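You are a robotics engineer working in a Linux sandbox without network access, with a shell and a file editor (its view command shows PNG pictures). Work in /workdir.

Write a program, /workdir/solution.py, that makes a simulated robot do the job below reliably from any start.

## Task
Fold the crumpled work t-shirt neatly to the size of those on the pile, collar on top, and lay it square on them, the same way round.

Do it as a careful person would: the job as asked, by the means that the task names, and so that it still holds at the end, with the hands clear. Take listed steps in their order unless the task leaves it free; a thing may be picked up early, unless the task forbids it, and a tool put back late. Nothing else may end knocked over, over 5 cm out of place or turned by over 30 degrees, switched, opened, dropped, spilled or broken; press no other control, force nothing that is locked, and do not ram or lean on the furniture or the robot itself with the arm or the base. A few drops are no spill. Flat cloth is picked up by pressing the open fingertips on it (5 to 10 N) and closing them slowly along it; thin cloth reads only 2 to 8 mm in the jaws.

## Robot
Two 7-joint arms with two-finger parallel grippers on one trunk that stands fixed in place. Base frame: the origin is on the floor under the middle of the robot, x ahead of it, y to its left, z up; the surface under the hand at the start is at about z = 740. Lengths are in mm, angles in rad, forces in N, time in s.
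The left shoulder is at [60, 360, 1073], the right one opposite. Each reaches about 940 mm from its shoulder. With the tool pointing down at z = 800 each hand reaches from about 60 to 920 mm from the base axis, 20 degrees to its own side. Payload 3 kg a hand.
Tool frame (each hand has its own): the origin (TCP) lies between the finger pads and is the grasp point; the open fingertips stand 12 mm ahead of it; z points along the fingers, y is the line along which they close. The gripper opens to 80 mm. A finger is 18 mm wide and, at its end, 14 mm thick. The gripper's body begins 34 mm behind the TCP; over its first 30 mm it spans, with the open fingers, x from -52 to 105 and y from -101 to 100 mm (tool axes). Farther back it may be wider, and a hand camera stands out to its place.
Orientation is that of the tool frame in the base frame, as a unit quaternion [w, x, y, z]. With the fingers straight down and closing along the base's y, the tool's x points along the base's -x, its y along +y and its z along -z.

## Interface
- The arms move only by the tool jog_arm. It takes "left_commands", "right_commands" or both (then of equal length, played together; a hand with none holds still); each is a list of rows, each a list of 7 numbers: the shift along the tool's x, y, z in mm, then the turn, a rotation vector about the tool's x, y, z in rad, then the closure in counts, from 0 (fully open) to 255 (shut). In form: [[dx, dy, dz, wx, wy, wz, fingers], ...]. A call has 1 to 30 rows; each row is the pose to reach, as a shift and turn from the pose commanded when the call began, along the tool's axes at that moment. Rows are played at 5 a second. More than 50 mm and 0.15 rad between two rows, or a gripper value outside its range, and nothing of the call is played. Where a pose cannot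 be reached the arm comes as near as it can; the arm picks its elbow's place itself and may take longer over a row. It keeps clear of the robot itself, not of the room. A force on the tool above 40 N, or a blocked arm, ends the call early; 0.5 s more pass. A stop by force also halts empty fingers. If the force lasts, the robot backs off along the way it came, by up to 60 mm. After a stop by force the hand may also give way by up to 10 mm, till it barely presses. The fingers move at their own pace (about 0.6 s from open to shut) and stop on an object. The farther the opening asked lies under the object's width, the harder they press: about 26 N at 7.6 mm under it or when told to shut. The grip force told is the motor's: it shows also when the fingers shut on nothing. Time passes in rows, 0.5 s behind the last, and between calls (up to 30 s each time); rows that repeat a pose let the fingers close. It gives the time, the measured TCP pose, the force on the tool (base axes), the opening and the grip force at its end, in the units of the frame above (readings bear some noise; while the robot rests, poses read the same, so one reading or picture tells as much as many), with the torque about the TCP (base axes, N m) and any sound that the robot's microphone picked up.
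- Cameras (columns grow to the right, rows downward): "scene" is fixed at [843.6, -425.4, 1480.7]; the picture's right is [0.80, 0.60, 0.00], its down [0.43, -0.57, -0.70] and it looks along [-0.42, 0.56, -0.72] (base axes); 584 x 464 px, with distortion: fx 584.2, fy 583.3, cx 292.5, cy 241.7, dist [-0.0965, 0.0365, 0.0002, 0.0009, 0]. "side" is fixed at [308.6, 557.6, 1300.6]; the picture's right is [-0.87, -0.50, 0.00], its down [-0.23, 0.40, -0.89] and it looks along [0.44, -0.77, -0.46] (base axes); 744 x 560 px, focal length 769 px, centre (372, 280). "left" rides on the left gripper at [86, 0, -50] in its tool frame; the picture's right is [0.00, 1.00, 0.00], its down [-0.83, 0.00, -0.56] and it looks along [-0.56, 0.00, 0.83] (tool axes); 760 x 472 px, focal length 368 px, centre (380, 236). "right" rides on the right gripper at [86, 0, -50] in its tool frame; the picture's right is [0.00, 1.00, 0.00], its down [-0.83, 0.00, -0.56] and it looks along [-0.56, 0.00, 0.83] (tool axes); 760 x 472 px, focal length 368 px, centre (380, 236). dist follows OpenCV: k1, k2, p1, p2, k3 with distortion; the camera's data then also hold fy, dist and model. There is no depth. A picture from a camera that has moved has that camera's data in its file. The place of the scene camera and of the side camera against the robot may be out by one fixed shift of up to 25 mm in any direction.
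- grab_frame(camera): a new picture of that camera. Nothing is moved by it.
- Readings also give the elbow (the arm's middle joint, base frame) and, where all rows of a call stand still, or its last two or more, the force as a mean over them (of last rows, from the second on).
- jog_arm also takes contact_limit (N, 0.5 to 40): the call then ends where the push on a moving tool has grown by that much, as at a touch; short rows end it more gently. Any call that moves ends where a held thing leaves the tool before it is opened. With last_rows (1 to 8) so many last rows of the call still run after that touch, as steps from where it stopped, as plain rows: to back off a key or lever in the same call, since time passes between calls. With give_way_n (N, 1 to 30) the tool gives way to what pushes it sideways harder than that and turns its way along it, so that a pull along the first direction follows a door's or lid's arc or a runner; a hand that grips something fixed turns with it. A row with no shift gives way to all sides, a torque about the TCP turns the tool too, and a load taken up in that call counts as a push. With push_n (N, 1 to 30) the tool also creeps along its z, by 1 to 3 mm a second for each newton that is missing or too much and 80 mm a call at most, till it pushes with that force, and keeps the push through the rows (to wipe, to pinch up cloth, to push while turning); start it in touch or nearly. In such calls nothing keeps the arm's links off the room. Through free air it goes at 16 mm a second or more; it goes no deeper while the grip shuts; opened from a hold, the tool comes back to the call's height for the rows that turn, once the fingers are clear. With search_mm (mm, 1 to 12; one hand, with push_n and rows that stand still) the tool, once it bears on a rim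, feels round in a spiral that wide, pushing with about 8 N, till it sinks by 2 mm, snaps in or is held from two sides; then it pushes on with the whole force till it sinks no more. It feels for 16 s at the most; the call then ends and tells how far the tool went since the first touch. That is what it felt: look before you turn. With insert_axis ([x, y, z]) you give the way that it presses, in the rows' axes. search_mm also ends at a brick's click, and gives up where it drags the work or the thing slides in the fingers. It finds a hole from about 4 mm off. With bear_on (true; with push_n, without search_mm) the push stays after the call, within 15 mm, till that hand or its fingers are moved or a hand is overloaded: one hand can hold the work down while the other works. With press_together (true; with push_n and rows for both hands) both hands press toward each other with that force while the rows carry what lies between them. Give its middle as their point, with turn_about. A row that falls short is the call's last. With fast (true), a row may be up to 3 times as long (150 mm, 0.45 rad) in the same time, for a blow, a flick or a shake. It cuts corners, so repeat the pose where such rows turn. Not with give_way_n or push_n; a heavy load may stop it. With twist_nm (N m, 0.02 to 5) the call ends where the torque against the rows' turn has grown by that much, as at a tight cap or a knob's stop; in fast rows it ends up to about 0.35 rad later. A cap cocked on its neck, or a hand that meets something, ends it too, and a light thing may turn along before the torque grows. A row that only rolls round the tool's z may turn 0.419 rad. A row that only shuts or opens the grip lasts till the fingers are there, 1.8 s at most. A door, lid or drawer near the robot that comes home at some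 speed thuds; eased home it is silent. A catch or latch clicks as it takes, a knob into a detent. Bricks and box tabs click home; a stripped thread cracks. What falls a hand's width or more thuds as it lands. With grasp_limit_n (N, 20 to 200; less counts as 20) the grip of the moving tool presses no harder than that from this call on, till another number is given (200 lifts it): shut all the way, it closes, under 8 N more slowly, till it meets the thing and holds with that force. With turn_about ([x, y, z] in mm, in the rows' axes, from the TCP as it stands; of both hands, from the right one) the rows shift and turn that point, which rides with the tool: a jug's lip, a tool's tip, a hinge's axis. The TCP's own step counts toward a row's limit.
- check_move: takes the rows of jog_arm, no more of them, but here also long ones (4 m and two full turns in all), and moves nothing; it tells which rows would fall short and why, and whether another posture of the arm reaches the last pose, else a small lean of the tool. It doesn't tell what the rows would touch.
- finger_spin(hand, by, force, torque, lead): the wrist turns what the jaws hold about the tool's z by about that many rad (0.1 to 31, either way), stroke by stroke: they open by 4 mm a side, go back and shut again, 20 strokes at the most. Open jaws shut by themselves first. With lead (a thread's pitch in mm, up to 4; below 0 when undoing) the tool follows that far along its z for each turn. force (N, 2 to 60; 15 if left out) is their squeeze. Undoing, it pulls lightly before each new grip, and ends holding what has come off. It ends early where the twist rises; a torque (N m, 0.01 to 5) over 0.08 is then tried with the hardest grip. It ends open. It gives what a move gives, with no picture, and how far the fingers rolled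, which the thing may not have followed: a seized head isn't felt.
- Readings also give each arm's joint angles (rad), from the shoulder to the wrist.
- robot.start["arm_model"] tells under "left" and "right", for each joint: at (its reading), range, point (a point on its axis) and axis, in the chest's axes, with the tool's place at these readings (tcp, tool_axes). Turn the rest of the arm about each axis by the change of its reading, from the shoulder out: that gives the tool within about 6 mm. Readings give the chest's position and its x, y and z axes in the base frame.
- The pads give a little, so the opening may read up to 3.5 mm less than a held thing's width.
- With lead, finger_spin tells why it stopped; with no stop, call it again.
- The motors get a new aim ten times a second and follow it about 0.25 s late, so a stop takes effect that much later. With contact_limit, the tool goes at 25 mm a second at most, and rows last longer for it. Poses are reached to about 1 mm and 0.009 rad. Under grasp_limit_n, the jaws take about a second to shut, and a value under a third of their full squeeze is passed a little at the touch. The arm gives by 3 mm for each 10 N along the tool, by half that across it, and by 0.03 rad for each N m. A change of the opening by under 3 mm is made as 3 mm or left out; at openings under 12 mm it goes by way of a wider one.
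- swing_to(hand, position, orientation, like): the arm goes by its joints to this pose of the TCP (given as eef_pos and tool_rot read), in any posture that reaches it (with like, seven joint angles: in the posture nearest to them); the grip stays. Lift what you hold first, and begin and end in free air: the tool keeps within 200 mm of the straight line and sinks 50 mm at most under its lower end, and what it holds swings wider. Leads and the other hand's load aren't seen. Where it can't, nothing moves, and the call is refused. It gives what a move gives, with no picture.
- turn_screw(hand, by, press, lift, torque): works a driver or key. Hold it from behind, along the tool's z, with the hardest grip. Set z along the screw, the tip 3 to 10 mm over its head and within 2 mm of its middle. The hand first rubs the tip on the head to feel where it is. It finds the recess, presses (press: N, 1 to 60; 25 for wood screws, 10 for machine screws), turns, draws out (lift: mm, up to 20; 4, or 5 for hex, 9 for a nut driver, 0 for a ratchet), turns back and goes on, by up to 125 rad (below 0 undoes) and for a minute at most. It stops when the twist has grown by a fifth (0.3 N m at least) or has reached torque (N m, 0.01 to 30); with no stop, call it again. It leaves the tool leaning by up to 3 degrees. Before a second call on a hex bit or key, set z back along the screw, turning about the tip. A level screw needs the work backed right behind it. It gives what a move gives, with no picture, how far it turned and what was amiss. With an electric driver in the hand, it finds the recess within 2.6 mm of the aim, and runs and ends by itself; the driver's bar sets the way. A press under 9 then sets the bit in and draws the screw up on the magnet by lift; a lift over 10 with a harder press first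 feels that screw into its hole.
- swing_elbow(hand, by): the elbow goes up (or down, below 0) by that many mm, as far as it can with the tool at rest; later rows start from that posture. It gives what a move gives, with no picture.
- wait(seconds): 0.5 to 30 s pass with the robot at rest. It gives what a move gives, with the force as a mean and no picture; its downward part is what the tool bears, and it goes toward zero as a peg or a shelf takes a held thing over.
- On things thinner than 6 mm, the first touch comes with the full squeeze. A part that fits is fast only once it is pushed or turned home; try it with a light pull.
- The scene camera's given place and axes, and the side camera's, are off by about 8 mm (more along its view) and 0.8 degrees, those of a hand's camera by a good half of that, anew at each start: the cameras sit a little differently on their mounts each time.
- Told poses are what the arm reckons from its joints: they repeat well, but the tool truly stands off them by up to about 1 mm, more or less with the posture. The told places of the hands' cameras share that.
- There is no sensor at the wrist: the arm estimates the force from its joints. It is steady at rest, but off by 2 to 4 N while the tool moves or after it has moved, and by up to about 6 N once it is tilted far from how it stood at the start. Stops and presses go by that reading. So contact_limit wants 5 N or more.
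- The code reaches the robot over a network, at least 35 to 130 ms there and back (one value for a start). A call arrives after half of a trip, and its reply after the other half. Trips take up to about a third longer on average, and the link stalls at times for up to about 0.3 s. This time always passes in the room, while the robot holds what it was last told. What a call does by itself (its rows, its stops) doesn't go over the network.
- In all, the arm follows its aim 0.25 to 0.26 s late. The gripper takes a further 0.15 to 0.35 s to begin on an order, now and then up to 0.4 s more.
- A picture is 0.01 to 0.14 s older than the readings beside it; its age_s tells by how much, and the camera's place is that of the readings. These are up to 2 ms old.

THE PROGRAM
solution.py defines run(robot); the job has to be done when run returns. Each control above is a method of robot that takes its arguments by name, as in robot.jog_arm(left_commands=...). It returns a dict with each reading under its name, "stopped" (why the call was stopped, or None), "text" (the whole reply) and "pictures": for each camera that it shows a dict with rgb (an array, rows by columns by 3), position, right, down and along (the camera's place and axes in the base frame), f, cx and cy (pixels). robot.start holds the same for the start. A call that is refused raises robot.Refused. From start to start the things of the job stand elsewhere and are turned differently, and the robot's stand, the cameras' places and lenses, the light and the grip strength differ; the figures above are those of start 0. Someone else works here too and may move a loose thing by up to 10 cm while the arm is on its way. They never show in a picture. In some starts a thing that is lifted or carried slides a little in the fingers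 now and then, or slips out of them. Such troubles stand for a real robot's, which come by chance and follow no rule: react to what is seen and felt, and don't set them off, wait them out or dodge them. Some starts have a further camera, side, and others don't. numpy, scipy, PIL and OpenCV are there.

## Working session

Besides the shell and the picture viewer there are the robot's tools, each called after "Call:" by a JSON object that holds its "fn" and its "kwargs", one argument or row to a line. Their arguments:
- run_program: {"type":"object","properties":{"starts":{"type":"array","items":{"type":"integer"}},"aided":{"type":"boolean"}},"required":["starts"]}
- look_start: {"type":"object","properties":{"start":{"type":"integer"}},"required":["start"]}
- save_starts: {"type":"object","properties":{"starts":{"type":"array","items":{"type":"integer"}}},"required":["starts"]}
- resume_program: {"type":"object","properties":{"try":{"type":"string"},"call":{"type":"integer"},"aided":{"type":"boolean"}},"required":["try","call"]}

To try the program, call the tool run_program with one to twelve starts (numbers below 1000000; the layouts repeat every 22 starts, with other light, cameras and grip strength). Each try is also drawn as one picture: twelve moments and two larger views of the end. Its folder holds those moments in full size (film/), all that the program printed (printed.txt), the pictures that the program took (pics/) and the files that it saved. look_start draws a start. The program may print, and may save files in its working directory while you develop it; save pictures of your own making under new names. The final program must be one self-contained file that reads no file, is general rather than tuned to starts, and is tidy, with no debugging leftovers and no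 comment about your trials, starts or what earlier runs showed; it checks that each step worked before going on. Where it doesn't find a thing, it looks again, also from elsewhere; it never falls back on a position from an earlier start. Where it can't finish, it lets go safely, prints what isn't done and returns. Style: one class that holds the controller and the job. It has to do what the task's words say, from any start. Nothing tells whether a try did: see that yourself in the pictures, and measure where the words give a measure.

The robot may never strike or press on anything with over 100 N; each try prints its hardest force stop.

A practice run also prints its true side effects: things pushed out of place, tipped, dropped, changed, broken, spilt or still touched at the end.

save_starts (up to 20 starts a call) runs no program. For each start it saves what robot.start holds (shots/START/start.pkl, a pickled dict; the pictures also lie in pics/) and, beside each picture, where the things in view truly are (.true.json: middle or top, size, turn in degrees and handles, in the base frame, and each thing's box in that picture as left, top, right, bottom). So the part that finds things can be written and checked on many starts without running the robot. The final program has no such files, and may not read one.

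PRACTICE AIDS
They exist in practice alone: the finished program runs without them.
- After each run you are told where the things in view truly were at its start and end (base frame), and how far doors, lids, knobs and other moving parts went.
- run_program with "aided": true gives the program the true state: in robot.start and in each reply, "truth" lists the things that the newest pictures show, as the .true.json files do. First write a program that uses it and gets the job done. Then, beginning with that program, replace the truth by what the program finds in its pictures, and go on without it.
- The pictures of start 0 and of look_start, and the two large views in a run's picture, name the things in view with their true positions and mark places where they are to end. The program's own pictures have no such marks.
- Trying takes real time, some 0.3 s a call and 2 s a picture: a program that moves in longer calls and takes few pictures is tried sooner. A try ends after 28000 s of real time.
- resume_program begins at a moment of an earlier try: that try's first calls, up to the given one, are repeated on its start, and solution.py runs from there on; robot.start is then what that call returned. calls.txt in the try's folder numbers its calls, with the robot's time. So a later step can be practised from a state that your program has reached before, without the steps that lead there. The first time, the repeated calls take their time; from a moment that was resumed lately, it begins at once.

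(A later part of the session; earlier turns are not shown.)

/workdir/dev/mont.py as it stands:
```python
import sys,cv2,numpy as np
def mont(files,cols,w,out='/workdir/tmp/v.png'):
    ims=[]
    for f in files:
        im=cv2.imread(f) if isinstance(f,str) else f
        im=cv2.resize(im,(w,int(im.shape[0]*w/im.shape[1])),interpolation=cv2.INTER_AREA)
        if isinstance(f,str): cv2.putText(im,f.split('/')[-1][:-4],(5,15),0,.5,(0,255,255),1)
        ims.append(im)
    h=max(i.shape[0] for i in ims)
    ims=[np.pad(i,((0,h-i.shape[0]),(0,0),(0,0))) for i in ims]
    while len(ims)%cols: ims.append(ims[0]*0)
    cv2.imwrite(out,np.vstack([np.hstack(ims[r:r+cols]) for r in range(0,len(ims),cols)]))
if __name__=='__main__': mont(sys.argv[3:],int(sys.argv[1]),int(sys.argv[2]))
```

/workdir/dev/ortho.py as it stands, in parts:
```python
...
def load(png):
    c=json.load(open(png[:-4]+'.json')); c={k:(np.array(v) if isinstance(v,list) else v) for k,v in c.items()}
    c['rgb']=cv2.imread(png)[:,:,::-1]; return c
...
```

```bash
cd /workdir && sed -n 680,1000p dev/main.py; cat dev/p8.py; cat dev/lib.py; cat dev/hook.py; cat dev/mk.sh
```

```text
        spots, paths = self.pinch({LEFT: sleeve, RIGHT: (hem + [-14, 16], [-.4, 1], [180], -10)}), {}
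        for hand, middle, pull in ((LEFT, fold + 15, 4), (RIGHT, fold - 2, 0)):
            start = spots[hand] + [0, pull]
            end = np.array([min(2 * middle - start[0], start[0] - 60), start[1]])
            paths[hand] = [(np.append(start, BENCH + 22),),
                           *self.arc(start, end, (start[0] - end[0]) / 4, *self.attitude(hand), 45)]
        self.note('far fold', near, fold, spots, [path[-1][0] for path in paths.values()])
        self.carry(20, **paths)
        self.let_go(*HANDS)

    def fold_hem(self):
        """Bring the hem up to the shoulders."""
        shirt, _ = self.find_shirt(BENCH + 10)
        bottom, top = np.percentile(self.outline(shirt)[:, 1], [0, 100])
        self.note('strip', bottom, top, [self.extent(shirt, 0, top - v) for v in (60, 120, 220, 340, 460, 580)])
        if abs(top - bottom - SHIRT_LENGTH) > 70:
            raise RuntimeError('the shirt did not fold into a strip')
        near, far = self.extent(shirt, 0, bottom + 55)
        x = {LEFT: far - 36, RIGHT: max(near + 30, self.edge + 16)}
        spots = {h: np.array([x[h], self.extent(shirt, 1, x[h], 24)[0] + 24]) for h in HANDS}
        for _ in range(10):
            if self.pinch_attitude(LEFT, spots[LEFT], [-205]):
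                break
            spots[LEFT] += [-4, 2]
        spots.update(self.pinch({LEFT: (spots[LEFT], [0, 1], [-190, -198, -205])}, 56., BENCH + 4))
        x, y = spots[LEFT]
        self.carry(20, left=[([x - 2, y + 10, BENCH + 45],), ([x - 6, y + 65, BENCH + 65], -190, (0, -22))])
        spots.update(self.pinch({RIGHT: (spots[RIGHT], [0, 1], [200], 20)}, 56., BENCH + 4))
        fold, paths = top - FOLDED_LENGTH - 17, {}
        for hand, yaw, lean, lead in ((LEFT, -180, (0, -30), 60), (RIGHT, 210, (16, 0), 0)):
            x, start = spots[hand]
            end = np.array([x - SIDE[hand] * 8, 2 * fold - start, BENCH + 45])
            while not self.reaches(hand, end, self.reaching_lean(hand, end, lean)):
                end += [0, -4, 4]
            paths[hand] = [([x, start + 10 + lead, BENCH + 60],), ([x, start + 90 + .7 * lead, BENCH + 110],),
                           ([x, fold, BENCH + 125],), ([end[0], end[1] - 70, end[2] + 50], yaw, lean), (end,)]
        self.note('hem fold', spots, fold, [path[-1][0] for path in paths.values()])
        self.carry(30, **paths)
        self.let_go(*HANDS)

    def measure_package(self):
        shirt, _ = self.find_shirt(BENCH + 15)
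        fit = self.rectangle(shirt, 90)
        self.note('package', fit, 'fill', self.area(shirt) / (fit[2] * fit[3]))
        if abs(fit[2] - FOLDED_LENGTH) > 45 or abs(fit[3] - 2 * HALF_WIDTH - 10) > 40 or self.area(shirt) < .8 * fit[2] * fit[3]:
            raise RuntimeError('the folded shirt has not the size and shape of those on the pile')
        return fit

    # ---------------------------------------------------------------- the pile

    def beside_pile(self, turn):
        """The pose in which the fingertips touch the middle of the side that is pushed to move the
        pile along its heading plus a turn. They lean so as to bear on the lowest shirt alone."""
        depth, tilt = (PILE_WIDTH if turn else PILE_LENGTH) / 2 + 9, 14 if self.loaded else 3
        lean = tilt * self.unit(self.pile[1] + turn)
        tip = np.append(self.pile[0] - depth * self.unit(self.pile[1] + turn), BENCH + 6 + tilt / 10)
        return tip - FINGERTIP * self.fingers(lean), lean

    def shove(self, turn, length):
        """Push the pile by one side, with the open fingertips of the right hand."""
        angle = self.home[1] - 2 + turn
        normal, yaw = np.append(self.unit(angle), 0), angle - 2 * turn
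        side, lean = self.beside_pile(turn)
        path = [side + along * normal for along in np.linspace(-24 - abs(self.pile[1] - self.home[1]), length, 9)]
        for point in path:
            while not self.reaches(RIGHT, point, lean):
                point[:2] -= 2 * self.unit(self.home[1])
        self.note('shove', turn, length, path[0], path[-1])
        self.park(LEFT)
        self.swing(RIGHT, path[0] + [0, 0, 120], yaw, lean)
        self.grip[RIGHT] = 10
        self.move(right=[(path[0] + [0, 0, rise], yaw, lean) for rise in (80, 45, 15, 0)])
        for _ in range(3):
            ahead = [(point, yaw, lean) for point in path if (point - self.position(RIGHT)) @ normal > 4]
            try:
                if ahead:
                    self.move(12, right=ahead)
                break
            except RuntimeError:
                self.note('jam')
        self.pile = self.pile[0] + max((self.position(RIGHT) - side) @ normal, 0) * normal[:2], self.pile[1]
        self.move(right=[(self.position(RIGHT) - 15 * normal + [0, 0, rise],) for rise in (8, 130)])

    def hold_for(self, goal):
        """How far short of its middle both hands can hold the pile all the way to a goal, or None."""
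        forward, way = np.append(self.unit(self.pile[1]), 0), np.append(goal - self.pile[0], 0)
        sides = {h: self.beside_pile(-SIDE[h] * 90) for h in HANDS}
        return next((back for back in range(30, 131, 10)
                     if all(self.reaches(h, side + share * way - (back - 15) * forward, lean)
                            for h, (side, lean) in sides.items() for share in (0, 1))), None)

    def slide_pile(self, goal):
        """Hold the pile between the open fingertips of both hands, and slide it to a goal."""
        back = (self.hold_for(goal) or 130) * np.append(self.unit(self.pile[1]), 0)
        outward, paths = {h: np.append(self.unit(self.pile[1] + SIDE[h] * 90), 0) for h in HANDS}, {}
        for hand in HANDS:
            side, lean = self.beside_pile(-SIDE[hand] * 90)
            paths[hand] = [(side - back + 18 * outward[hand] + [0, 0, rise], self.pile[1] - SIDE[hand] * 90, lean)
                           for rise in (120, 80, 45, 15, 0)]
            self.swing(hand, *paths[hand][0])
            self.grip[hand] = 10
        self.move(**{h: paths[h][1:] for h in HANDS})
        squeeze = {'push_n': 18, 'press_together': True}
        self.note('slide', goal, back)
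        try:
            self.set_grips(HANDS, [10] * 10, **squeeze)
            self.move(10, squeeze, **{h: [(self.shift(h, *(goal - self.pile[0]), 0),)] for h in HANDS})
            self.pile = goal, self.pile[1]
        except RuntimeError:
            self.note('jam')
        self.move(**{h: [(self.position(h) + 16 * outward[h] + [0, 0, rise],) for rise in (3, 130)] for h in HANDS})

    def fetch_pile(self, package):
        """Slide the pile to where both hands reach it, clear of the folded shirt."""
        self.find_pile()
        self.home = self.home or self.pile
        for _ in range(6):
            centre, yaw = self.pile
            clear = package[0][1] - (package[2] + PILE_WIDTH + PILE_LENGTH * abs(self.unit(yaw)[1])) / 2 - 60
            y = min(-130., clear)
            corner = [PILE_LENGTH / 2 + 5, PILE_WIDTH / 2 - 5] @ self.axes(yaw) - SHOULDER[LEFT][:2]
            x = min(np.sqrt(895 ** 2 - (corner[1] + y) ** 2) - corner[0], 700.)
            if centre[1] < y - 20:
                self.shove(90, (y - centre[1]) / self.unit(yaw)[0])
            elif centre[0] > x + 12:
                self.slide_pile(np.array([x - 12, y]))
            else:
                return
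            self.find_pile()
        raise RuntimeError('the pile did not slide within reach of both hands')

    def return_pile(self):
        """Slide the pile back: between both hands as far as the left one reaches, then sideways."""
        axes = self.axes(self.home[1] - 2)
        for _ in range(6):
            ahead, left = axes @ (self.home[0] - self.pile[0])
            goals = (self.home[0] + short * axes[1] for short in np.arange(0, 20 - left, 20))
            goal = next((goal for goal in goals if self.hold_for(goal)), None)
            if ahead > 18 and goal is not None:
                self.slide_pile(goal)
            elif abs(left) > 18:
                self.shove(np.sign(left) * 90, abs(left))
            elif ahead > 30:
                self.shove(0, ahead)
            else:
                break
            self.find_pile()
        self.note('returned', self.pile, self.home)
        if np.linalg.norm(self.home[0] - self.pile[0]) > 40:
            raise RuntimeError('the pile did not slide back to its place')
        self.home = None

    def lay_on_pile(self, package):
        """Lift the folded shirt by its bottom fold, turn it and draw it onto the pile, print up."""
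        centre, turned, length, width = package
        up, across, inset = self.unit(turned), self.unit(turned - 90), 20
        middle = centre - (length / 2 - inset) * up
        offset = {LEFT: width / 2 - 22, RIGHT: max(22 - width / 2, self.edge + 14 - middle[0])}
        self.pinch({LEFT: (middle + offset[LEFT] * across, up, [turned - 269], -10),
                    RIGHT: (middle + offset[RIGHT] * across, up, [turned - 70], 20)}, 56., BENCH + 8)

        def both(*points):
            return {hand: [(np.append(spot + offset[hand] * self.unit(angle), z), yaw + share * angle, lean)
                           for spot, z, angle, *leans in points for lean in [leans[hand == RIGHT]]]
                    for hand, yaw, share in ((LEFT, -179, 1), (RIGHT, 20, .78))}

        goal, yaw = self.pile
        forward, angle, high = self.unit(yaw), turned - 90, PILE_TOP + FOLDED_LENGTH + 65
        self.carry(30, **both((middle + 8 * up, BENCH + 60, angle, (-8, 0), (19, 8)),
                              (middle + 40 * up, BENCH + 160, angle, (-5, 0), (17, 17)),
                              (middle + 100 * up, BENCH + 310, angle + 10, UPRIGHT, (14, 23)),
                              (middle + 120 * up, high, angle + 25, UPRIGHT, (12, 20))))
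        goal = goal + 16 * self.unit(yaw + 90)
        far, near = goal + (PILE_LENGTH / 2 + 5) * forward, goal - (PILE_LENGTH / 2 - inset - 3) * forward
        self.carry(35, **both((np.array([600, 150]), high, 60, UPRIGHT, (5, 9)),
                              (np.array([650, goal[1]]), high, 90 + yaw, (10, -5), (10, 0)),
                              (far, high, 90 + yaw, (35, -10), (35, 0))))
        self.set_grips(HANDS, [SHUT] * 5)
        self.carry(25, **both((far, PILE_TOP + FOLDED_LENGTH + 5, 90 + yaw, (35, -10), (35, 0)),
                              (near + 40 * forward, PILE_TOP + 60, 90 + yaw, UPRIGHT, UPRIGHT),
                              (near, PILE_TOP + 35, 90 + yaw, UPRIGHT, UPRIGHT)))
        self.loaded = True
        self.let_go(*HANDS)

    def check_stack(self):
        """How the shirt lies on the pile. From now on its print tells where the pile is."""
        picture, middle, yaw = self.find_print()
        self.mark = self.axes(yaw) @ (self.pile[0] - middle), self.pile[1] - yaw
        cloth = self.classify(picture, PILE_TOP + 12)[0]
        part = max(self.parts(cloth), key=lambda part: (part & self.footprint(0)).sum())
        local = (self.outline(part) - self.pile[0]) @ self.axes(self.pile[1]).T
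        half = np.array([PILE_LENGTH, PILE_WIDTH]) / 2
        self.note('stack', self.mark, 'over', -local.min(0) - half, local.max(0) - half)

    # ---------------------------------------------------------------- the job

    def report(self, trouble):
        print(f"{self.state['clock']:.0f} s: {trouble}")

    def free_hands(self, keep=None):
        """After a mishap: open the hands and lift them clear, but for one that keeps its hold."""
        for hand in HANDS:
            if hand != keep:
                try:
                    self.set_grips([hand], [OPEN] * 3)
                    if self.position(hand)[2] < 900:
                        self.move(**{hand: [(self.shift(hand, 0, 0, 130),)]})
                    self.park(hand)
                except RuntimeError as trouble:
                    self.report(trouble)

    def put_down(self):
        """Trail whatever is still held onto the free part of the bench, and free the hands."""
        hand = next((h for h in HANDS if self.holds(h) and self.position(h)[2] > 830), None)
        self.free_hands(hand)
        if hand is not None:
            x, y = max(580., self.edge + 130), 120. if self.home is not None else self.hem + 120
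            try:
                self.move(**{hand: [([x, min(y + 300, 420 if hand == LEFT else 180), 1300], -SIDE[hand] * 90, (30, 0)),
                                    ([x, y, 820], None, UPRIGHT)]})
            except RuntimeError as trouble:
                self.report(trouble)
            self.free_hands()

    def prepare(self):
        """Look the bench over, and learn the errors of the hand cameras."""
        self.find_pile()
        self.calibrate(RIGHT, self.pile[0], PILE_TOP)
        self.find_edge()
        self.choose_place()
        tip = self.farthest(self.outline(self.find_shirt(BENCH + 12)[0]), [0, 1])
        self.calibrate(LEFT, tip - [0, 60], BENCH + 12)

    def open_out(self):
        """Spread the shirt and turn it face down, going on from whatever hold a mishap leaves."""
        for tries in itertools.count(1):
            try:
                if not tries > 1 or any(map(self.holds, HANDS)) or not self.lies_flat():
                    self.spread(-1 if tries % 4 == 0 else 1)
                return self.turn_face_down()
            except RuntimeError as trouble:
                if self.state['clock'] > PATIENCE:
                    raise
                self.report(trouble)
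            if tries % 3:
                self.free_hands(next((h for h in (RIGHT, LEFT) if self.holds(h)), None))
            else:
                self.put_down()

    def lies_flat(self):
        try:
            return bool(self.landmarks(self.find_shirt()[0]))
        except RuntimeError:
            return False

    def fold_and_stack(self):
        self.fold_far_side(*self.open_out())
        self.fold_hem()
        package = self.measure_package()
        self.fetch_pile(package)
        self.lay_on_pile(self.measure_package())
        self.check_stack()

    def run(self):
        stacked = False
        try:
            self.prepare()
            while not stacked and self.state['clock'] < PATIENCE:
                try:
                    self.fold_and_stack()
                    stacked = True
                except RuntimeError as trouble:
                    self.report(trouble)
                    self.put_down()
                if self.home is not None:
                    self.return_pile()
        except RuntimeError as trouble:
            self.report(trouble)
        self.free_hands()
        if not stacked:
            print('Not done: the shirt does not lie neatly folded on the pile.')
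        if self.home is not None:
            print('Not done: the pile is not back in its place.')


def run(robot):
    ShirtFolder(robot).run()
def plan(d):
    setup24(d)
    shirt,_=d.find_shirt(); neck,shoulder,hem=d.landmarks(shirt); d.lies_ready(shirt,neck,hem)
    d.fold_far_side(shirt,neck,shoulder,hem)
    d.fold_hem()
    d.fetch_pile(d.measure_package())
    p=d.measure_package()
    film(d,10)
    d.lay_on_pile(p)
    d.check_stack()
def setup(d):
    d.edge,d.near,d.hem=380.,440.,-200.; d.pile=(np.array([716.,-530.]),3.); d.limit=1e4
def trial(d,h,spot,yaw,lean,opening=40,n=2,push=7,pics=False,lift=25,plain=False):
    c=round(255*(1-opening/80)); d.grip[h]=c; lean=np.array(lean,float)
    p=np.append(spot,BENCH+2)-12*d.fingers(lean)
    d.move(**{h:[(p+[0,0,r],yaw,lean) for r in (50,15,6)]})
    d.set_grips([h],[c]*4,push_n=push); z0=d.position(h)[2]-p[2]
    if pics: d.picture(h)
    t=d.state['clock']
    try: d.set_grips([h],list(np.linspace(c,255,n+1)[1:]),**({} if plain else {'push_n':push}))
    except RuntimeError as e: d.note('stop')
    w=d.width(h); t=d.state['clock']-t
    if pics: d.picture(h)
    d.move(**{h:[(d.shift(h,0,0,lift),)]}); w2=d.width(h)
    if pics: d.picture(h)
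    d.move(**{h:[(d.shift(h,0,0,4-lift),)]})
    d.grip[h]=c; d.move(**{h:[(None,)]*3+[(d.shift(h,0,0,50),)]})
    d.note('TRIAL',spot,yaw,lean,'op',opening,'n',n,'push',push,'z',z0,'->',w,w2,'t',t,'plain',plain)
def chk(d,**paths):
    cmd={}
    for h,P in paths.items():
        s,R=d.position(h),d.rotation(h)
        cmd[h+'_commands']=[[*(R.T@(np.array(p,float)-s)).tolist(),*Rotation.from_matrix(R.T@d.tool(y,np.array(l,float))).as_rotvec().tolist(),d.grip[h]] for p,y,l in P]
    try: return d.robot.check_move(**cmd)['text']
    except d.robot.Refused as e: return 'REFUSED '+str(e)
def setup24(d):
    d.edge,d.near,d.hem=484.,479.,-200.; d.pile=(np.array([727.,-441.]),.6); d.limit=1e4; d.bias={RIGHT:np.array([7.,-2]),LEFT:np.array([-6.,0])}
def film(d,every=4,cam='scene'):
    """take a picture every few rows of each carry"""
    jog=d.jog
    def move(step=45.,options=(),**paths):
        rows=d.rows(paths,step)
        for first in range(0,len(rows),every):
            part,commands=rows[first:first+every],dict(options)
            for hand in paths:
                start,turned=d.position(hand),d.rotation(hand)
                commands[hand+'_commands']=[[*(turned.T@(row[hand][0]-start)).tolist(),*Rotation.from_matrix(turned.T@row[hand][1]).as_rotvec().tolist(),d.grip[hand]] for row in part]
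            d.jog(**commands); d.robot.grab_frame(camera=cam)
    def carry(step=45.,**paths): move(step,**paths)
    d.carry=carry


# ---- development harness
import time, traceback
class Dev(ShirtFolder):
    limit=760
    def __init__(s, robot):
        s.f=open('log.txt','w'); s.t0=time.time(); s.calls=0
        super().__init__(robot)
        for h in HANDS:
            if s.width(h)<15: s.grip[h]=255
    def fmt(s,v):
        if isinstance(v,(np.ndarray,list,tuple)): return '['+' '.join(s.fmt(x) for x in v)+']'
        if isinstance(v,dict): return '{'+' '.join(f'{k}:{s.fmt(x)}' for k,x in v.items())+'}'
        if isinstance(v,(float,np.floating)): return f'{v:.0f}' if abs(v)>=20 else f'{v:.2f}'.rstrip('0').rstrip('.')
        return str(v)
    def note(s,*w): print(f"{s.state['clock']:.0f}",*[s.fmt(x) for x in w],file=s.f,flush=True)
    def jog(s,**k):
        import sys
        if s.state['clock']>s.limit: raise TimeoutError('dev limit')
        try: super().jog(**k)
        finally:
            r=s.state; f=sys._getframe(1)
            while f.f_code.co_name in ('move','carry','set_grips','press','tension'): f=f.f_back
            short=[l[:150] for l in r['text'].splitlines() if 'out of reach' in l or 'short' in l]
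            s.note('  .',f.f_code.co_name,*[f"{h[0]}:{s.fmt(r[h+'_eef_pos'])} F{[round(v) for v in r[h+'_ft_force']]} w{r[h+'_grip_width']}" for h in HANDS],r['stopped'] or '',*short)
    def report(s,t): s.note('TROUBLE',str(t)[:140])
class Tap:
    def __init__(s,robot): s.r=robot; s.d=None
    def __getattr__(s,n): return getattr(s.r,n)
    def grab_frame(s,camera):
        r=s.r.grab_frame(camera=camera); d=s.d; d.calls+=1
        for t in r.get('truth',[]):
            if 'own_corners' in t: d.note('  T',d.calls,t['own_corners'],'neck',t['neck'],'open',t['lies_open'],'top',t['top_z'],'box',t['corners'] if t['lies_open']<.5 else '')
            elif 'folded' in t['name'] and d.home is not None: d.note('  P',t['centre'],t['yaw'],t['foot_top_z'])
        return r
def run(robot):
    tap=Tap(robot); d=tap.d=Dev(tap)
    try: plan(d); print('ok',round(d.state['clock']),round(time.time()-d.t0))
    except Exception as e:
        traceback.print_exc(file=d.f); print('EXC',round(d.state['clock']),repr(e)[:150])
    d.f.close()
def plan(d): d.run()
#!/bin/bash
# usage: mk.sh [plan.py]
cd /workdir; cat dev/main.py dev/hook.py ${1:+dev/lib.py} $1 > solution.py; python3 -c "import ast;ast.parse(open('solution.py').read())" && echo built
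```

```bash
cd /workdir && ls; ls runs | tail -20; ls runs/069_start24 runs/069_start24/pics runs/069_start24/film; grep -v '^[0-9]*   [.] ' runs/069_start24/log.txt | cut -c1-260; cat dev/rv.py dev/raw.py dev/crop.py
```

```text
dev
pics
runs
shots
solution.py
start0
tmp
065_start15
065_start21
065_start3
065_start6
065_start8
066_start22
066_start24
066_start27
066_start28
066_start29
066_start30
066_start32
066_start33
066_start36
066_start37
066_start40
066_start41
067_start24
068_start24
069_start24
runs/069_start24:
calls.txt
film
film.png
log.txt
pics
printed.txt
solution.py

runs/069_start24/film:
00_239s.png
01_269s.png
02_286s.png
03_320s.png
04_338s.png
05_378s.png
06_386s.png
07_391s.png
08_395s.png
09_401s.png
10_404s.png
11_413s.png

runs/069_start24/pics:
151_left.json
151_left.png
153_left.json
153_left.png
166_left.json
166_left.png
184_left.json
184_left.png
187_right.json
187_right.png
195_right.json
195_right.png
205_right.json
205_right.png
208_left.json
208_left.png
216_scene.json
216_scene.png
218_scene.json
218_scene.png
220_scene.json
220_scene.png
222_scene.json
222_scene.png
224_scene.json
224_scene.png
227_scene.json
227_scene.png
229_scene.json
229_scene.png
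231_scene.json
231_scene.png
236_right.json
236_right.png
241   T 1 [[823 -205 742] [577 -178 746] [553 361 748] [911 325 741]] neck [583 451 742] open 0.72 top 788 box 
241 neck [0.53 [[658 480] [508 468]]]
241 marks [583 474] [788 430] [822 -213] area 259776
241 flat [-119 -121 -123 -123 -119] [293 339 255 251 247] [239 -687]
241 edge target 110 [[875 357] [-0.44 -0.9] [-196]]
263 far fold 462 736 {left:[875 357] right:[808 -197]} [[627 361 764] [661 -197 764]]
281   T 2 [[681 -189 769] [578 -177 746] [553 361 748] [684 364 753]] neck [584 452 742] open 0.53 top 788 box 
281 strip -210 478 [[458 740] [464 742] [462 742] [462 746] [460 748] [464 744]]
302 hem fold {left:[706 -184] right:[500 -168]} 116 [[698 416 785] [508 400 785]]
320   T 3 [[693 461 745] [599 427 747] [553 361 746] [681 357 749]] neck [584 452 742] open 0.26 top 813 box [[740 138 746] [720 447 743] [453 432 751] [465 151 753]]
320 package [[596 299] 93 346 292] fill 0.91
326   T 4 [[693 461 745] [599 427 747] [553 361 746] [681 357 749]] neck [584 452 742] open 0.26 top 813 box [[740 138 746] [720 447 743] [453 432 751] [465 151 753]]
326 pile [[727 -442] 0.43]
326 shove 90 312 [728 -619 758] [737 -283 758]
343   T 5 [[693 461 745] [599 427 747] [553 361 746] [681 357 749]] neck [584 452 742] open 0.26 top 813 box [[740 138 746] [720 447 743] [453 432 751] [465 151 753]]
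343 pile [[736 -130] 1.8]
351 slide [687 -130] [30 0.94 0]
363   T 6 [[693 461 745] [599 427 747] [553 361 746] [681 357 749]] neck [584 452 742] open 0.26 top 813 box [[740 138 746] [720 447 743] [453 432 751] [465 151 753]]
363 pile [[691 -129] 1.58]
369   T 7 [[693 461 745] [599 427 747] [553 361 746] [681 357 749]] neck [584 452 742] open 0.26 top 813 box [[740 138 746] [720 447 743] [453 432 751] [465 151 753]]
369 package [[596 299] 93 347 293] fill 0.91
386   T 8 [[681 388 746] [603 357 744] [554 289 770] [683 305 769]] neck [582 385 742] open 0.15 top 1004 box [[741 253 986] [722 384 742] [449 355 742] [470 205 970]]
386   P [692 -130 769] -88 [760 779]
388   T 9 [[726 346 876] [495 281 858] [550 231 889] [696 325 940]] neck [613 250 836] open 0.1 top 1196 box [[746 319 883] [720 389 897] [477 346 893] [477 160 879]]
391   T 10 [[655 152 873] [567 -92 847] [591 -108 866] [651 113 936]] neck [654 -4 833] open 0.09 top 1194 box [[692 141 867] [615 179 894] [553 -181 879] [641 -169 890]]
391   P [692 -130 769] -88 [760 779]
395   T 11 [[852 41 875] [819 -231 844] [850 -238 863] [855 -3 938]] neck [871 -103 837] open 0.09 top 1197 box [[911 -271 891] [899 39 872] [803 56 896] [835 -313 879]]
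396   T 12 [[873 37 874] [837 -231 847] [865 -238 866] [879 -7 939]] neck [891 -103 839] open 0.09 top 1197 box [[908 -294 906] [928 36 872] [826 52 898] [848 -312 884]]
401   T 13 [[834 55 742] [856 -229 781] [857 -242 756] [814 -1 790]] neck [898 -107 742] open 0.17 top 1022 box [[890 -283 762] [871 34 742] [753 53 835] [794 -307 810]]
401   P [692 -130 769] -88 [760 779]
401   P [699 -128 749] -89 [736 762]
404   T 14 [[825 66 745] [841 -227 783] [861 -241 761] [796 9 790]] neck [888 -99 746] open 0.31 top 861 box [[847 -304 773] [866 47 767] [575 30 830] [595 -255 840]]
404   P [692 -130 769] -88 [760 779]
404   P [699 -128 749] -89 [736 762]
405   T 15 [[796 75 757] [806 -225 781] [828 -241 780] [747 16 791]] neck [854 -93 781] open 0.32 top 819 box [[824 -297 763] [796 75 757] [520 28 788] [537 -258 799]]
405   P [692 -130 769] -88 [760 779]
405   P [699 -128 749] -89 [736 762]
413   T 16 [[796 75 757] [806 -225 781] [829 -241 780] [748 16 791]] neck [855 -93 781] open 0.33 top 817 box [[824 -297 762] [796 75 757] [507 18 787] [536 -249 797]]
413 stack [[14.83 -8.65] -5.03] over [4.37 36] [-2.76 47]
"""rv.py RUN starts(comma or all) picks(comma of indices, may be negative) [cols res x0 x1 y0 y1 z]"""
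import sys,glob; sys.path.insert(0,'/workdir/dev')
from ortho import *
from mont import mont
a=sys.argv; dirs=sorted(glob.glob(f'/workdir/runs/{a[1]}_start*'),key=lambda d:int(d.split('start')[-1]))
if a[2]!='all': dirs=[f'/workdir/runs/{a[1]}_start{n}' for n in a[2].split(',')]
cols=int(a[4]) if len(a)>4 else 4; res=float(a[5]) if len(a)>5 else 2.3
box=tuple(map(float,a[6:10])) if len(a)>9 else (380,1020,-320,580); z=float(a[10]) if len(a)>10 else 745
ims=[]
for d in dirs:
    fs=[f for f in sorted(glob.glob(d+'/pics/*.png')) if '/000_' not in f]
    for k in (range(len(fs)) if a[3]=='all' else map(int,a[3].split(','))):
        if -len(fs)<=k<len(fs):
            im=grid(ortho(load(fs[k]),z,res,box),res,box,100)[:,:,::-1].copy()
            im=cv2.convertScaleAbs(im,alpha=1.25)
            cv2.putText(im,d.split('start')[-1]+': #'+str(k%len(fs))+' '+fs[k].split('/')[-1][:-4],(30,26),0,.5,(255,255,255),1); ims.append(im)
mont(ims,cols,ims[0].shape[1]); print(len(ims),'views')
"""raw.py RUNDIR picks [cols h]: raw pictures side by side"""
import sys,cv2,glob,numpy as np
a=sys.argv
fs=[f for f in sorted(glob.glob(f'/workdir/runs/{a[1]}/pics/*.png')) if '/000_' not in f]
ks=range(len(fs)) if a[2]=='all' else map(int,a[2].split(','))
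cols=int(a[3]) if len(a)>3 else 2; h=int(a[4]) if len(a)>4 else 500; w=int(h*760/472)
ims=[]
for k in ks:
    i=cv2.imread(fs[k]); i=cv2.convertScaleAbs(cv2.resize(i,(int(i.shape[1]*h/i.shape[0]),h)),alpha=1.3)
    c=np.zeros((h,w,3),np.uint8); c[:,:i.shape[1]]=i[:,:w]; cv2.putText(c,fs[k].split('/')[-1],(8,20),0,.6,(255,255,255),1); ims.append(c)
while len(ims)%cols: ims.append(ims[0]*0)
cv2.imwrite('/workdir/tmp/v.png',np.vstack([np.hstack(ims[i:i+cols]) for i in range(0,len(ims),cols)]))
"""crop.py RUNDIR cam x0 x1 y0 y1 [cols scale]"""
import sys,cv2,glob,numpy as np
a=sys.argv; fs=[f for f in sorted(glob.glob(f'/workdir/runs/{a[1]}/pics/*{a[2]}.png')) if '/000_' not in f]
x0,x1,y0,y1=map(int,a[3:7]); cols=int(a[7]) if len(a)>7 else 3; k=float(a[8]) if len(a)>8 else 2
ims=[cv2.convertScaleAbs(cv2.resize(cv2.imread(f)[y0:y1,x0:x1],None,fx=k,fy=k,interpolation=cv2.INTER_CUBIC),alpha=1.25) for f in fs[-12:]]
while len(ims)%cols: ims.append(ims[0]*0)
cv2.imwrite('/workdir/tmp/v.png',np.vstack([np.hstack(ims[i:i+cols]) for i in range(0,len(ims),cols)]))
```

```bash
cd /workdir && python3 dev/crop.py 069_start24 scene 60 560 20 420 3 1.25 && cp tmp/v.png tmp/a.png && python3 dev/rv.py 069 24 0,1,2,3,7,16 3 1.6 400 1000 -400 540 760 && cp tmp/v.png tmp/b.png
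```

```text
6 views
```

View /workdir/tmp/a.png

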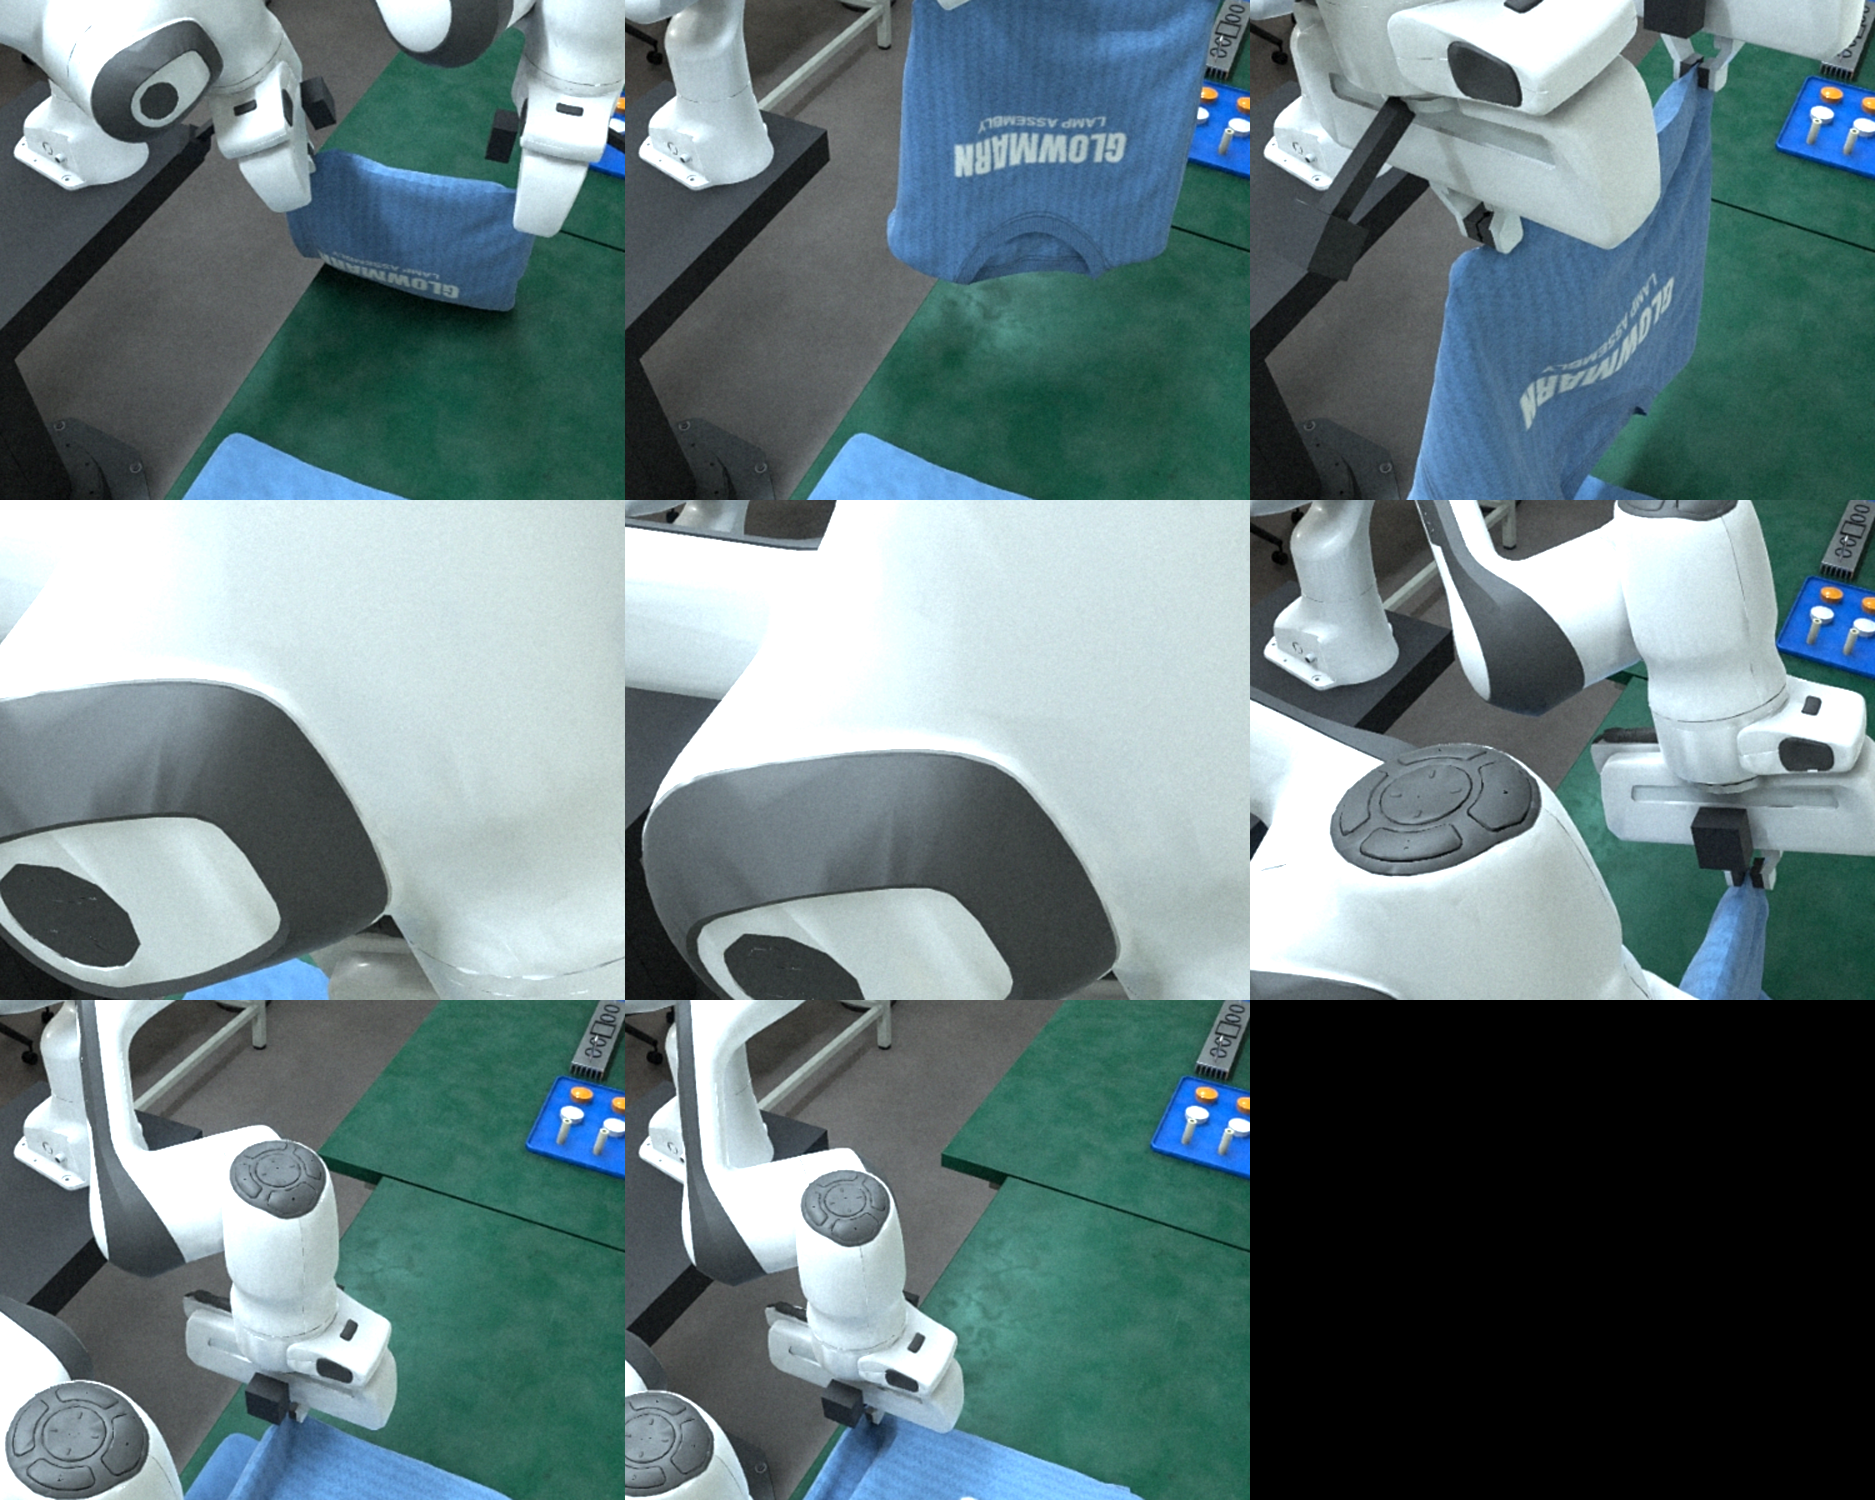

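View /workdir/tmp/b.png

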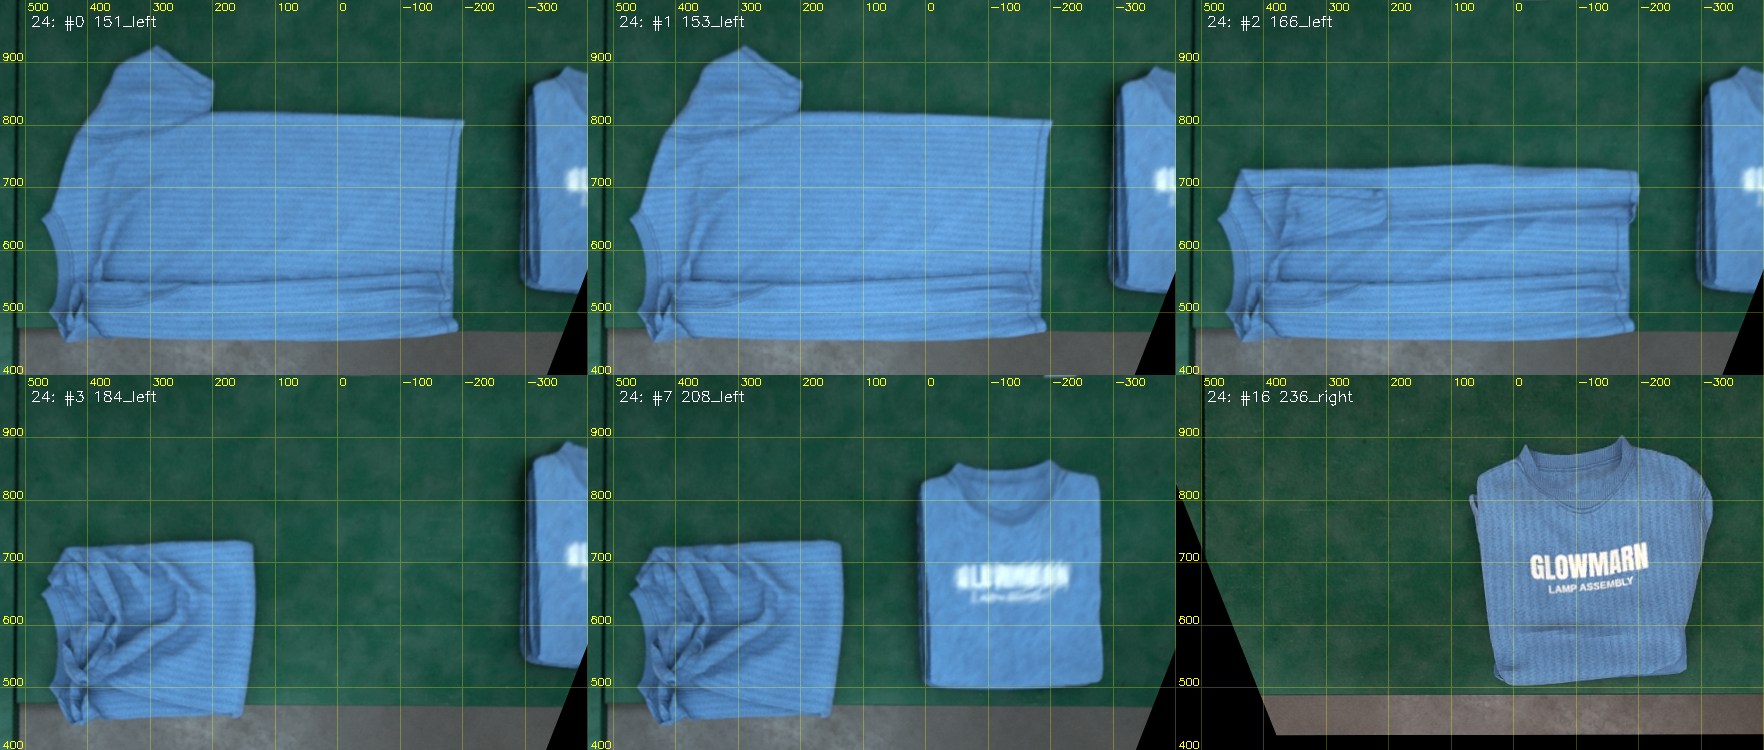

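```bash
cd /workdir && python3 - <<'E'
import json,glob
xe={0:534,1:430,2:490,3:476,4:474,5:425,6:578,7:360,8:490,9:380,10:482,11:390,12:470,13:430,14:532,15:470,16:418,17:386,18:390,19:380,20:485,21:482}
for s in range(22):
    fs=glob.glob(f'shots/{s}/pics/*scene*.true.json')
    if not fs: print(s,'none'); continue
    t=json.load(open(fs[0]))
    t=t if isinstance(t,list) else t.get('things',t)
    if s==0: print(json.dumps(t)[:2500])
    for o in t:
        if 'folded' in o['name']: print(s,xe[s],o['name'][:30],o.get('centre'),o.get('yaw'),o.get('size'))
E
grep -n grab runs/069_start24/calls.txt | head -20; sed -n 150,186p runs/069_start24/calls.txt | cut -c1-150
```

```text
[{"name": "blue work t-shirt", "centre": [704.0, 23.0, 752.0], "corners": [[854.0, 215.0, 742.0], [707.0, 310.0, 758.0], [548.0, -189.0, 750.0], [758.0, -225.0, 753.0]], "top_z": 792.0, "own_corners": [[614.0, -223.0, 741.0], [780.0, -123.0, 742.0], [794.0, 165.0, 744.0], [648.0, -180.0, 741.0]], "lies_open": 0.33, "neck": [828.0, 139.0, 742.0], "box": [225, 252, 564, 490]}, {"name": "folded work t-shirt", "centre": [790.0, -491.0, 769.0], "size": [286.0, 372.0, 20.0], "yaw": -93.0, "tilt": 0, "foot_top_z": [760.0, 779.0]}]
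0 534 folded work t-shirt [790.0, -491.0, 769.0] -93.0 [286.0, 372.0, 20.0]
2 490 folded work t-shirt [728.0, -442.0, 769.0] -90.0 [286.0, 372.0, 20.0]
2 490 folded work t-shirt [734.0, -450.0, 749.0] -92.0 [286.0, 372.0, 20.0]
3 476 folded work t-shirt [754.0, -516.0, 769.0] -89.0 [286.0, 372.0, 20.0]
3 476 folded work t-shirt [760.0, -523.0, 749.0] -91.0 [286.0, 372.0, 20.0]
4 474 folded work t-shirt [713.0, -377.0, 769.0] -91.0 [286.0, 372.0, 20.0]
4 474 folded work t-shirt [719.0, -386.0, 749.0] -93.0 [286.0, 372.0, 20.0]
5 425 folded work t-shirt [672.0, -542.0, 769.0] -88.0 [286.0, 372.0, 20.0]
5 425 folded work t-shirt [677.0, -548.0, 749.0] -90.0 [286.0, 372.0, 20.0]
6 578 folded work t-shirt [816.0, -445.0, 769.0] -89.0 [286.0, 372.0, 20.0]
6 578 folded work t-shirt [822.0, -453.0, 749.0] -91.0 [286.0, 372.0, 20.0]
7 360 folded work t-shirt [610.0, -510.0, 769.0] -95.0 [286.0, 372.0, 20.0]
7 360 folded work t-shirt [615.0, -525.0, 749.0] -97.0 [286.0, 372.0, 20.0]
8 490 folded work t-shirt [759.0, -448.0, 769.0] -100.0 [286.0, 372.0, 20.0]
8 490 folded work t-shirt [762.0, -457.0, 749.0] -102.0 [286.0, 372.0, 20.0]
9 380 folded work t-shirt [684.0, -398.0, 769.0] -96.0 [286.0, 372.0, 20.0]
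9 380 folded work t-shirt [687.0, -412.0, 749.0] -99.0 [286.0, 372.0, 20.0]
11 390 folded work t-shirt [683.0, -390.0, 769.0] -95.0 [286.0, 372.0, 20.0]
11 390 folded work t-shirt [687.0, -405.0, 749.0] -98.0 [286.0, 372.0, 20.0]
13 430 folded work t-shirt [653.0, -449.0, 769.0] -86.0 [286.0, 372.0, 20.0]
13 430 folded work t-shirt [658.0, -452.0, 749.0] -88.0 [286.0, 372.0, 20.0]
14 532 folded work t-shirt [821.0, -526.0, 769.0] -92.0 [286.0, 372.0, 20.0]
15 470 folded work t-shirt [800.0, -410.0, 769.0] -82.0 [286.0, 372.0, 20.0]
15 470 folded work t-shirt [805.0, -410.0, 749.0] -85.0 [286.0, 372.0, 20.0]
16 418 folded work t-shirt [724.0, -458.0, 769.0] -94.0 [286.0, 372.0, 20.0]
16 418 folded work t-shirt [729.0, -472.0, 749.0] -97.0 [286.0, 372.0, 20.0]
18 390 folded work t-shirt [716.0, -528.0, 769.0] -87.0 [286.0, 372.0, 20.0]
19 380 folded work t-shirt [715.0, -432.0, 769.0] -81.0 [286.0, 372.0, 20.0]
19 380 folded work t-shirt [720.0, -430.0, 749.0] -83.0 [286.0, 372.0, 20.0]
20 485 folded work t-shirt [778.0, -446.0, 769.0] -85.0 [286.0, 372.0, 20.0]
20 485 folded work t-shirt [783.0, -449.0, 749.0] -88.0 [286.0, 372.0, 20.0]
21 482 folded work t-shirt [785.0, -447.0, 769.0] -91.0 [286.0, 372.0, 20.0]
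21 482 folded work t-shirt [790.0, -457.0, 749.0] -94.0 [286.0, 372.0, 20.0]
3:3 4.7 s grab_frame
5:5 7.5 s grab_frame
7:7 11.8 s grab_frame
10:10 16.5 s grab_frame
12:12 18.8 s grab_frame
14:14 23.3 s grab_frame
16:16 26.1 s grab_frame
23:23 39.5 s grab_frame
29:29 55.6 s grab_frame
41:41 79.4 s grab_frame
61:61 113.4 s grab_frame
83:83 157.8 s grab_frame
105:105 199.2 s grab_frame
119:119 239.1 s grab_frame
121:121 240.7 s grab_frame
132:132 281.1 s grab_frame
147:147 320.4 s grab_frame
150:150 326.3 s grab_frame
157:157 343.1 s grab_frame
166:166 363.0 s grab_frame
150 326.3 s grab_frame
151 328.9 s swing_to
152 330.2 s jog_arm
153 337.5 s jog_arm
154 338.5 s jog_arm
155 340.6 s jog_arm
156 343.0 s swing_to
157 343.1 s grab_frame
158 346.2 s swing_to
159 349.5 s swing_to
160 351.3 s jog_arm
161 353.9 s jog_arm
162 355.4 s jog_arm
163 356.9 s jog_arm
164 359.7 s swing_to
165 363.0 s swing_to
166 363.0 s grab_frame
167 366.1 s swing_to
168 368.9 s swing_to
169 368.9 s grab_frame
170 373.8 s swing_to
171 378.1 s swing_to
172 379.7 s jog_arm
173 381.0 s jog_arm
174 382.8 s jog_arm
175 385.6 s jog_arm
176 385.6 s grab_frame
177 387.7 s jog_arm
178 387.8 s grab_frame
179 391.2 s jog_arm
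180 391.2 s grab_frame
181 394.7 s jog_arm
182 394.7 s grab_frame
183 396.4 s jog_arm
184 396.5 s grab_frame
185 398.0 s jog_arm
186 401.4 s jog_arm
```

```bash
cd /workdir && python3 dev/rv.py 069 24 0,2,3,7 2 0.6 420 940 -20 520 750 && cp tmp/v.png tmp/a.png
```

```text
4 views
```

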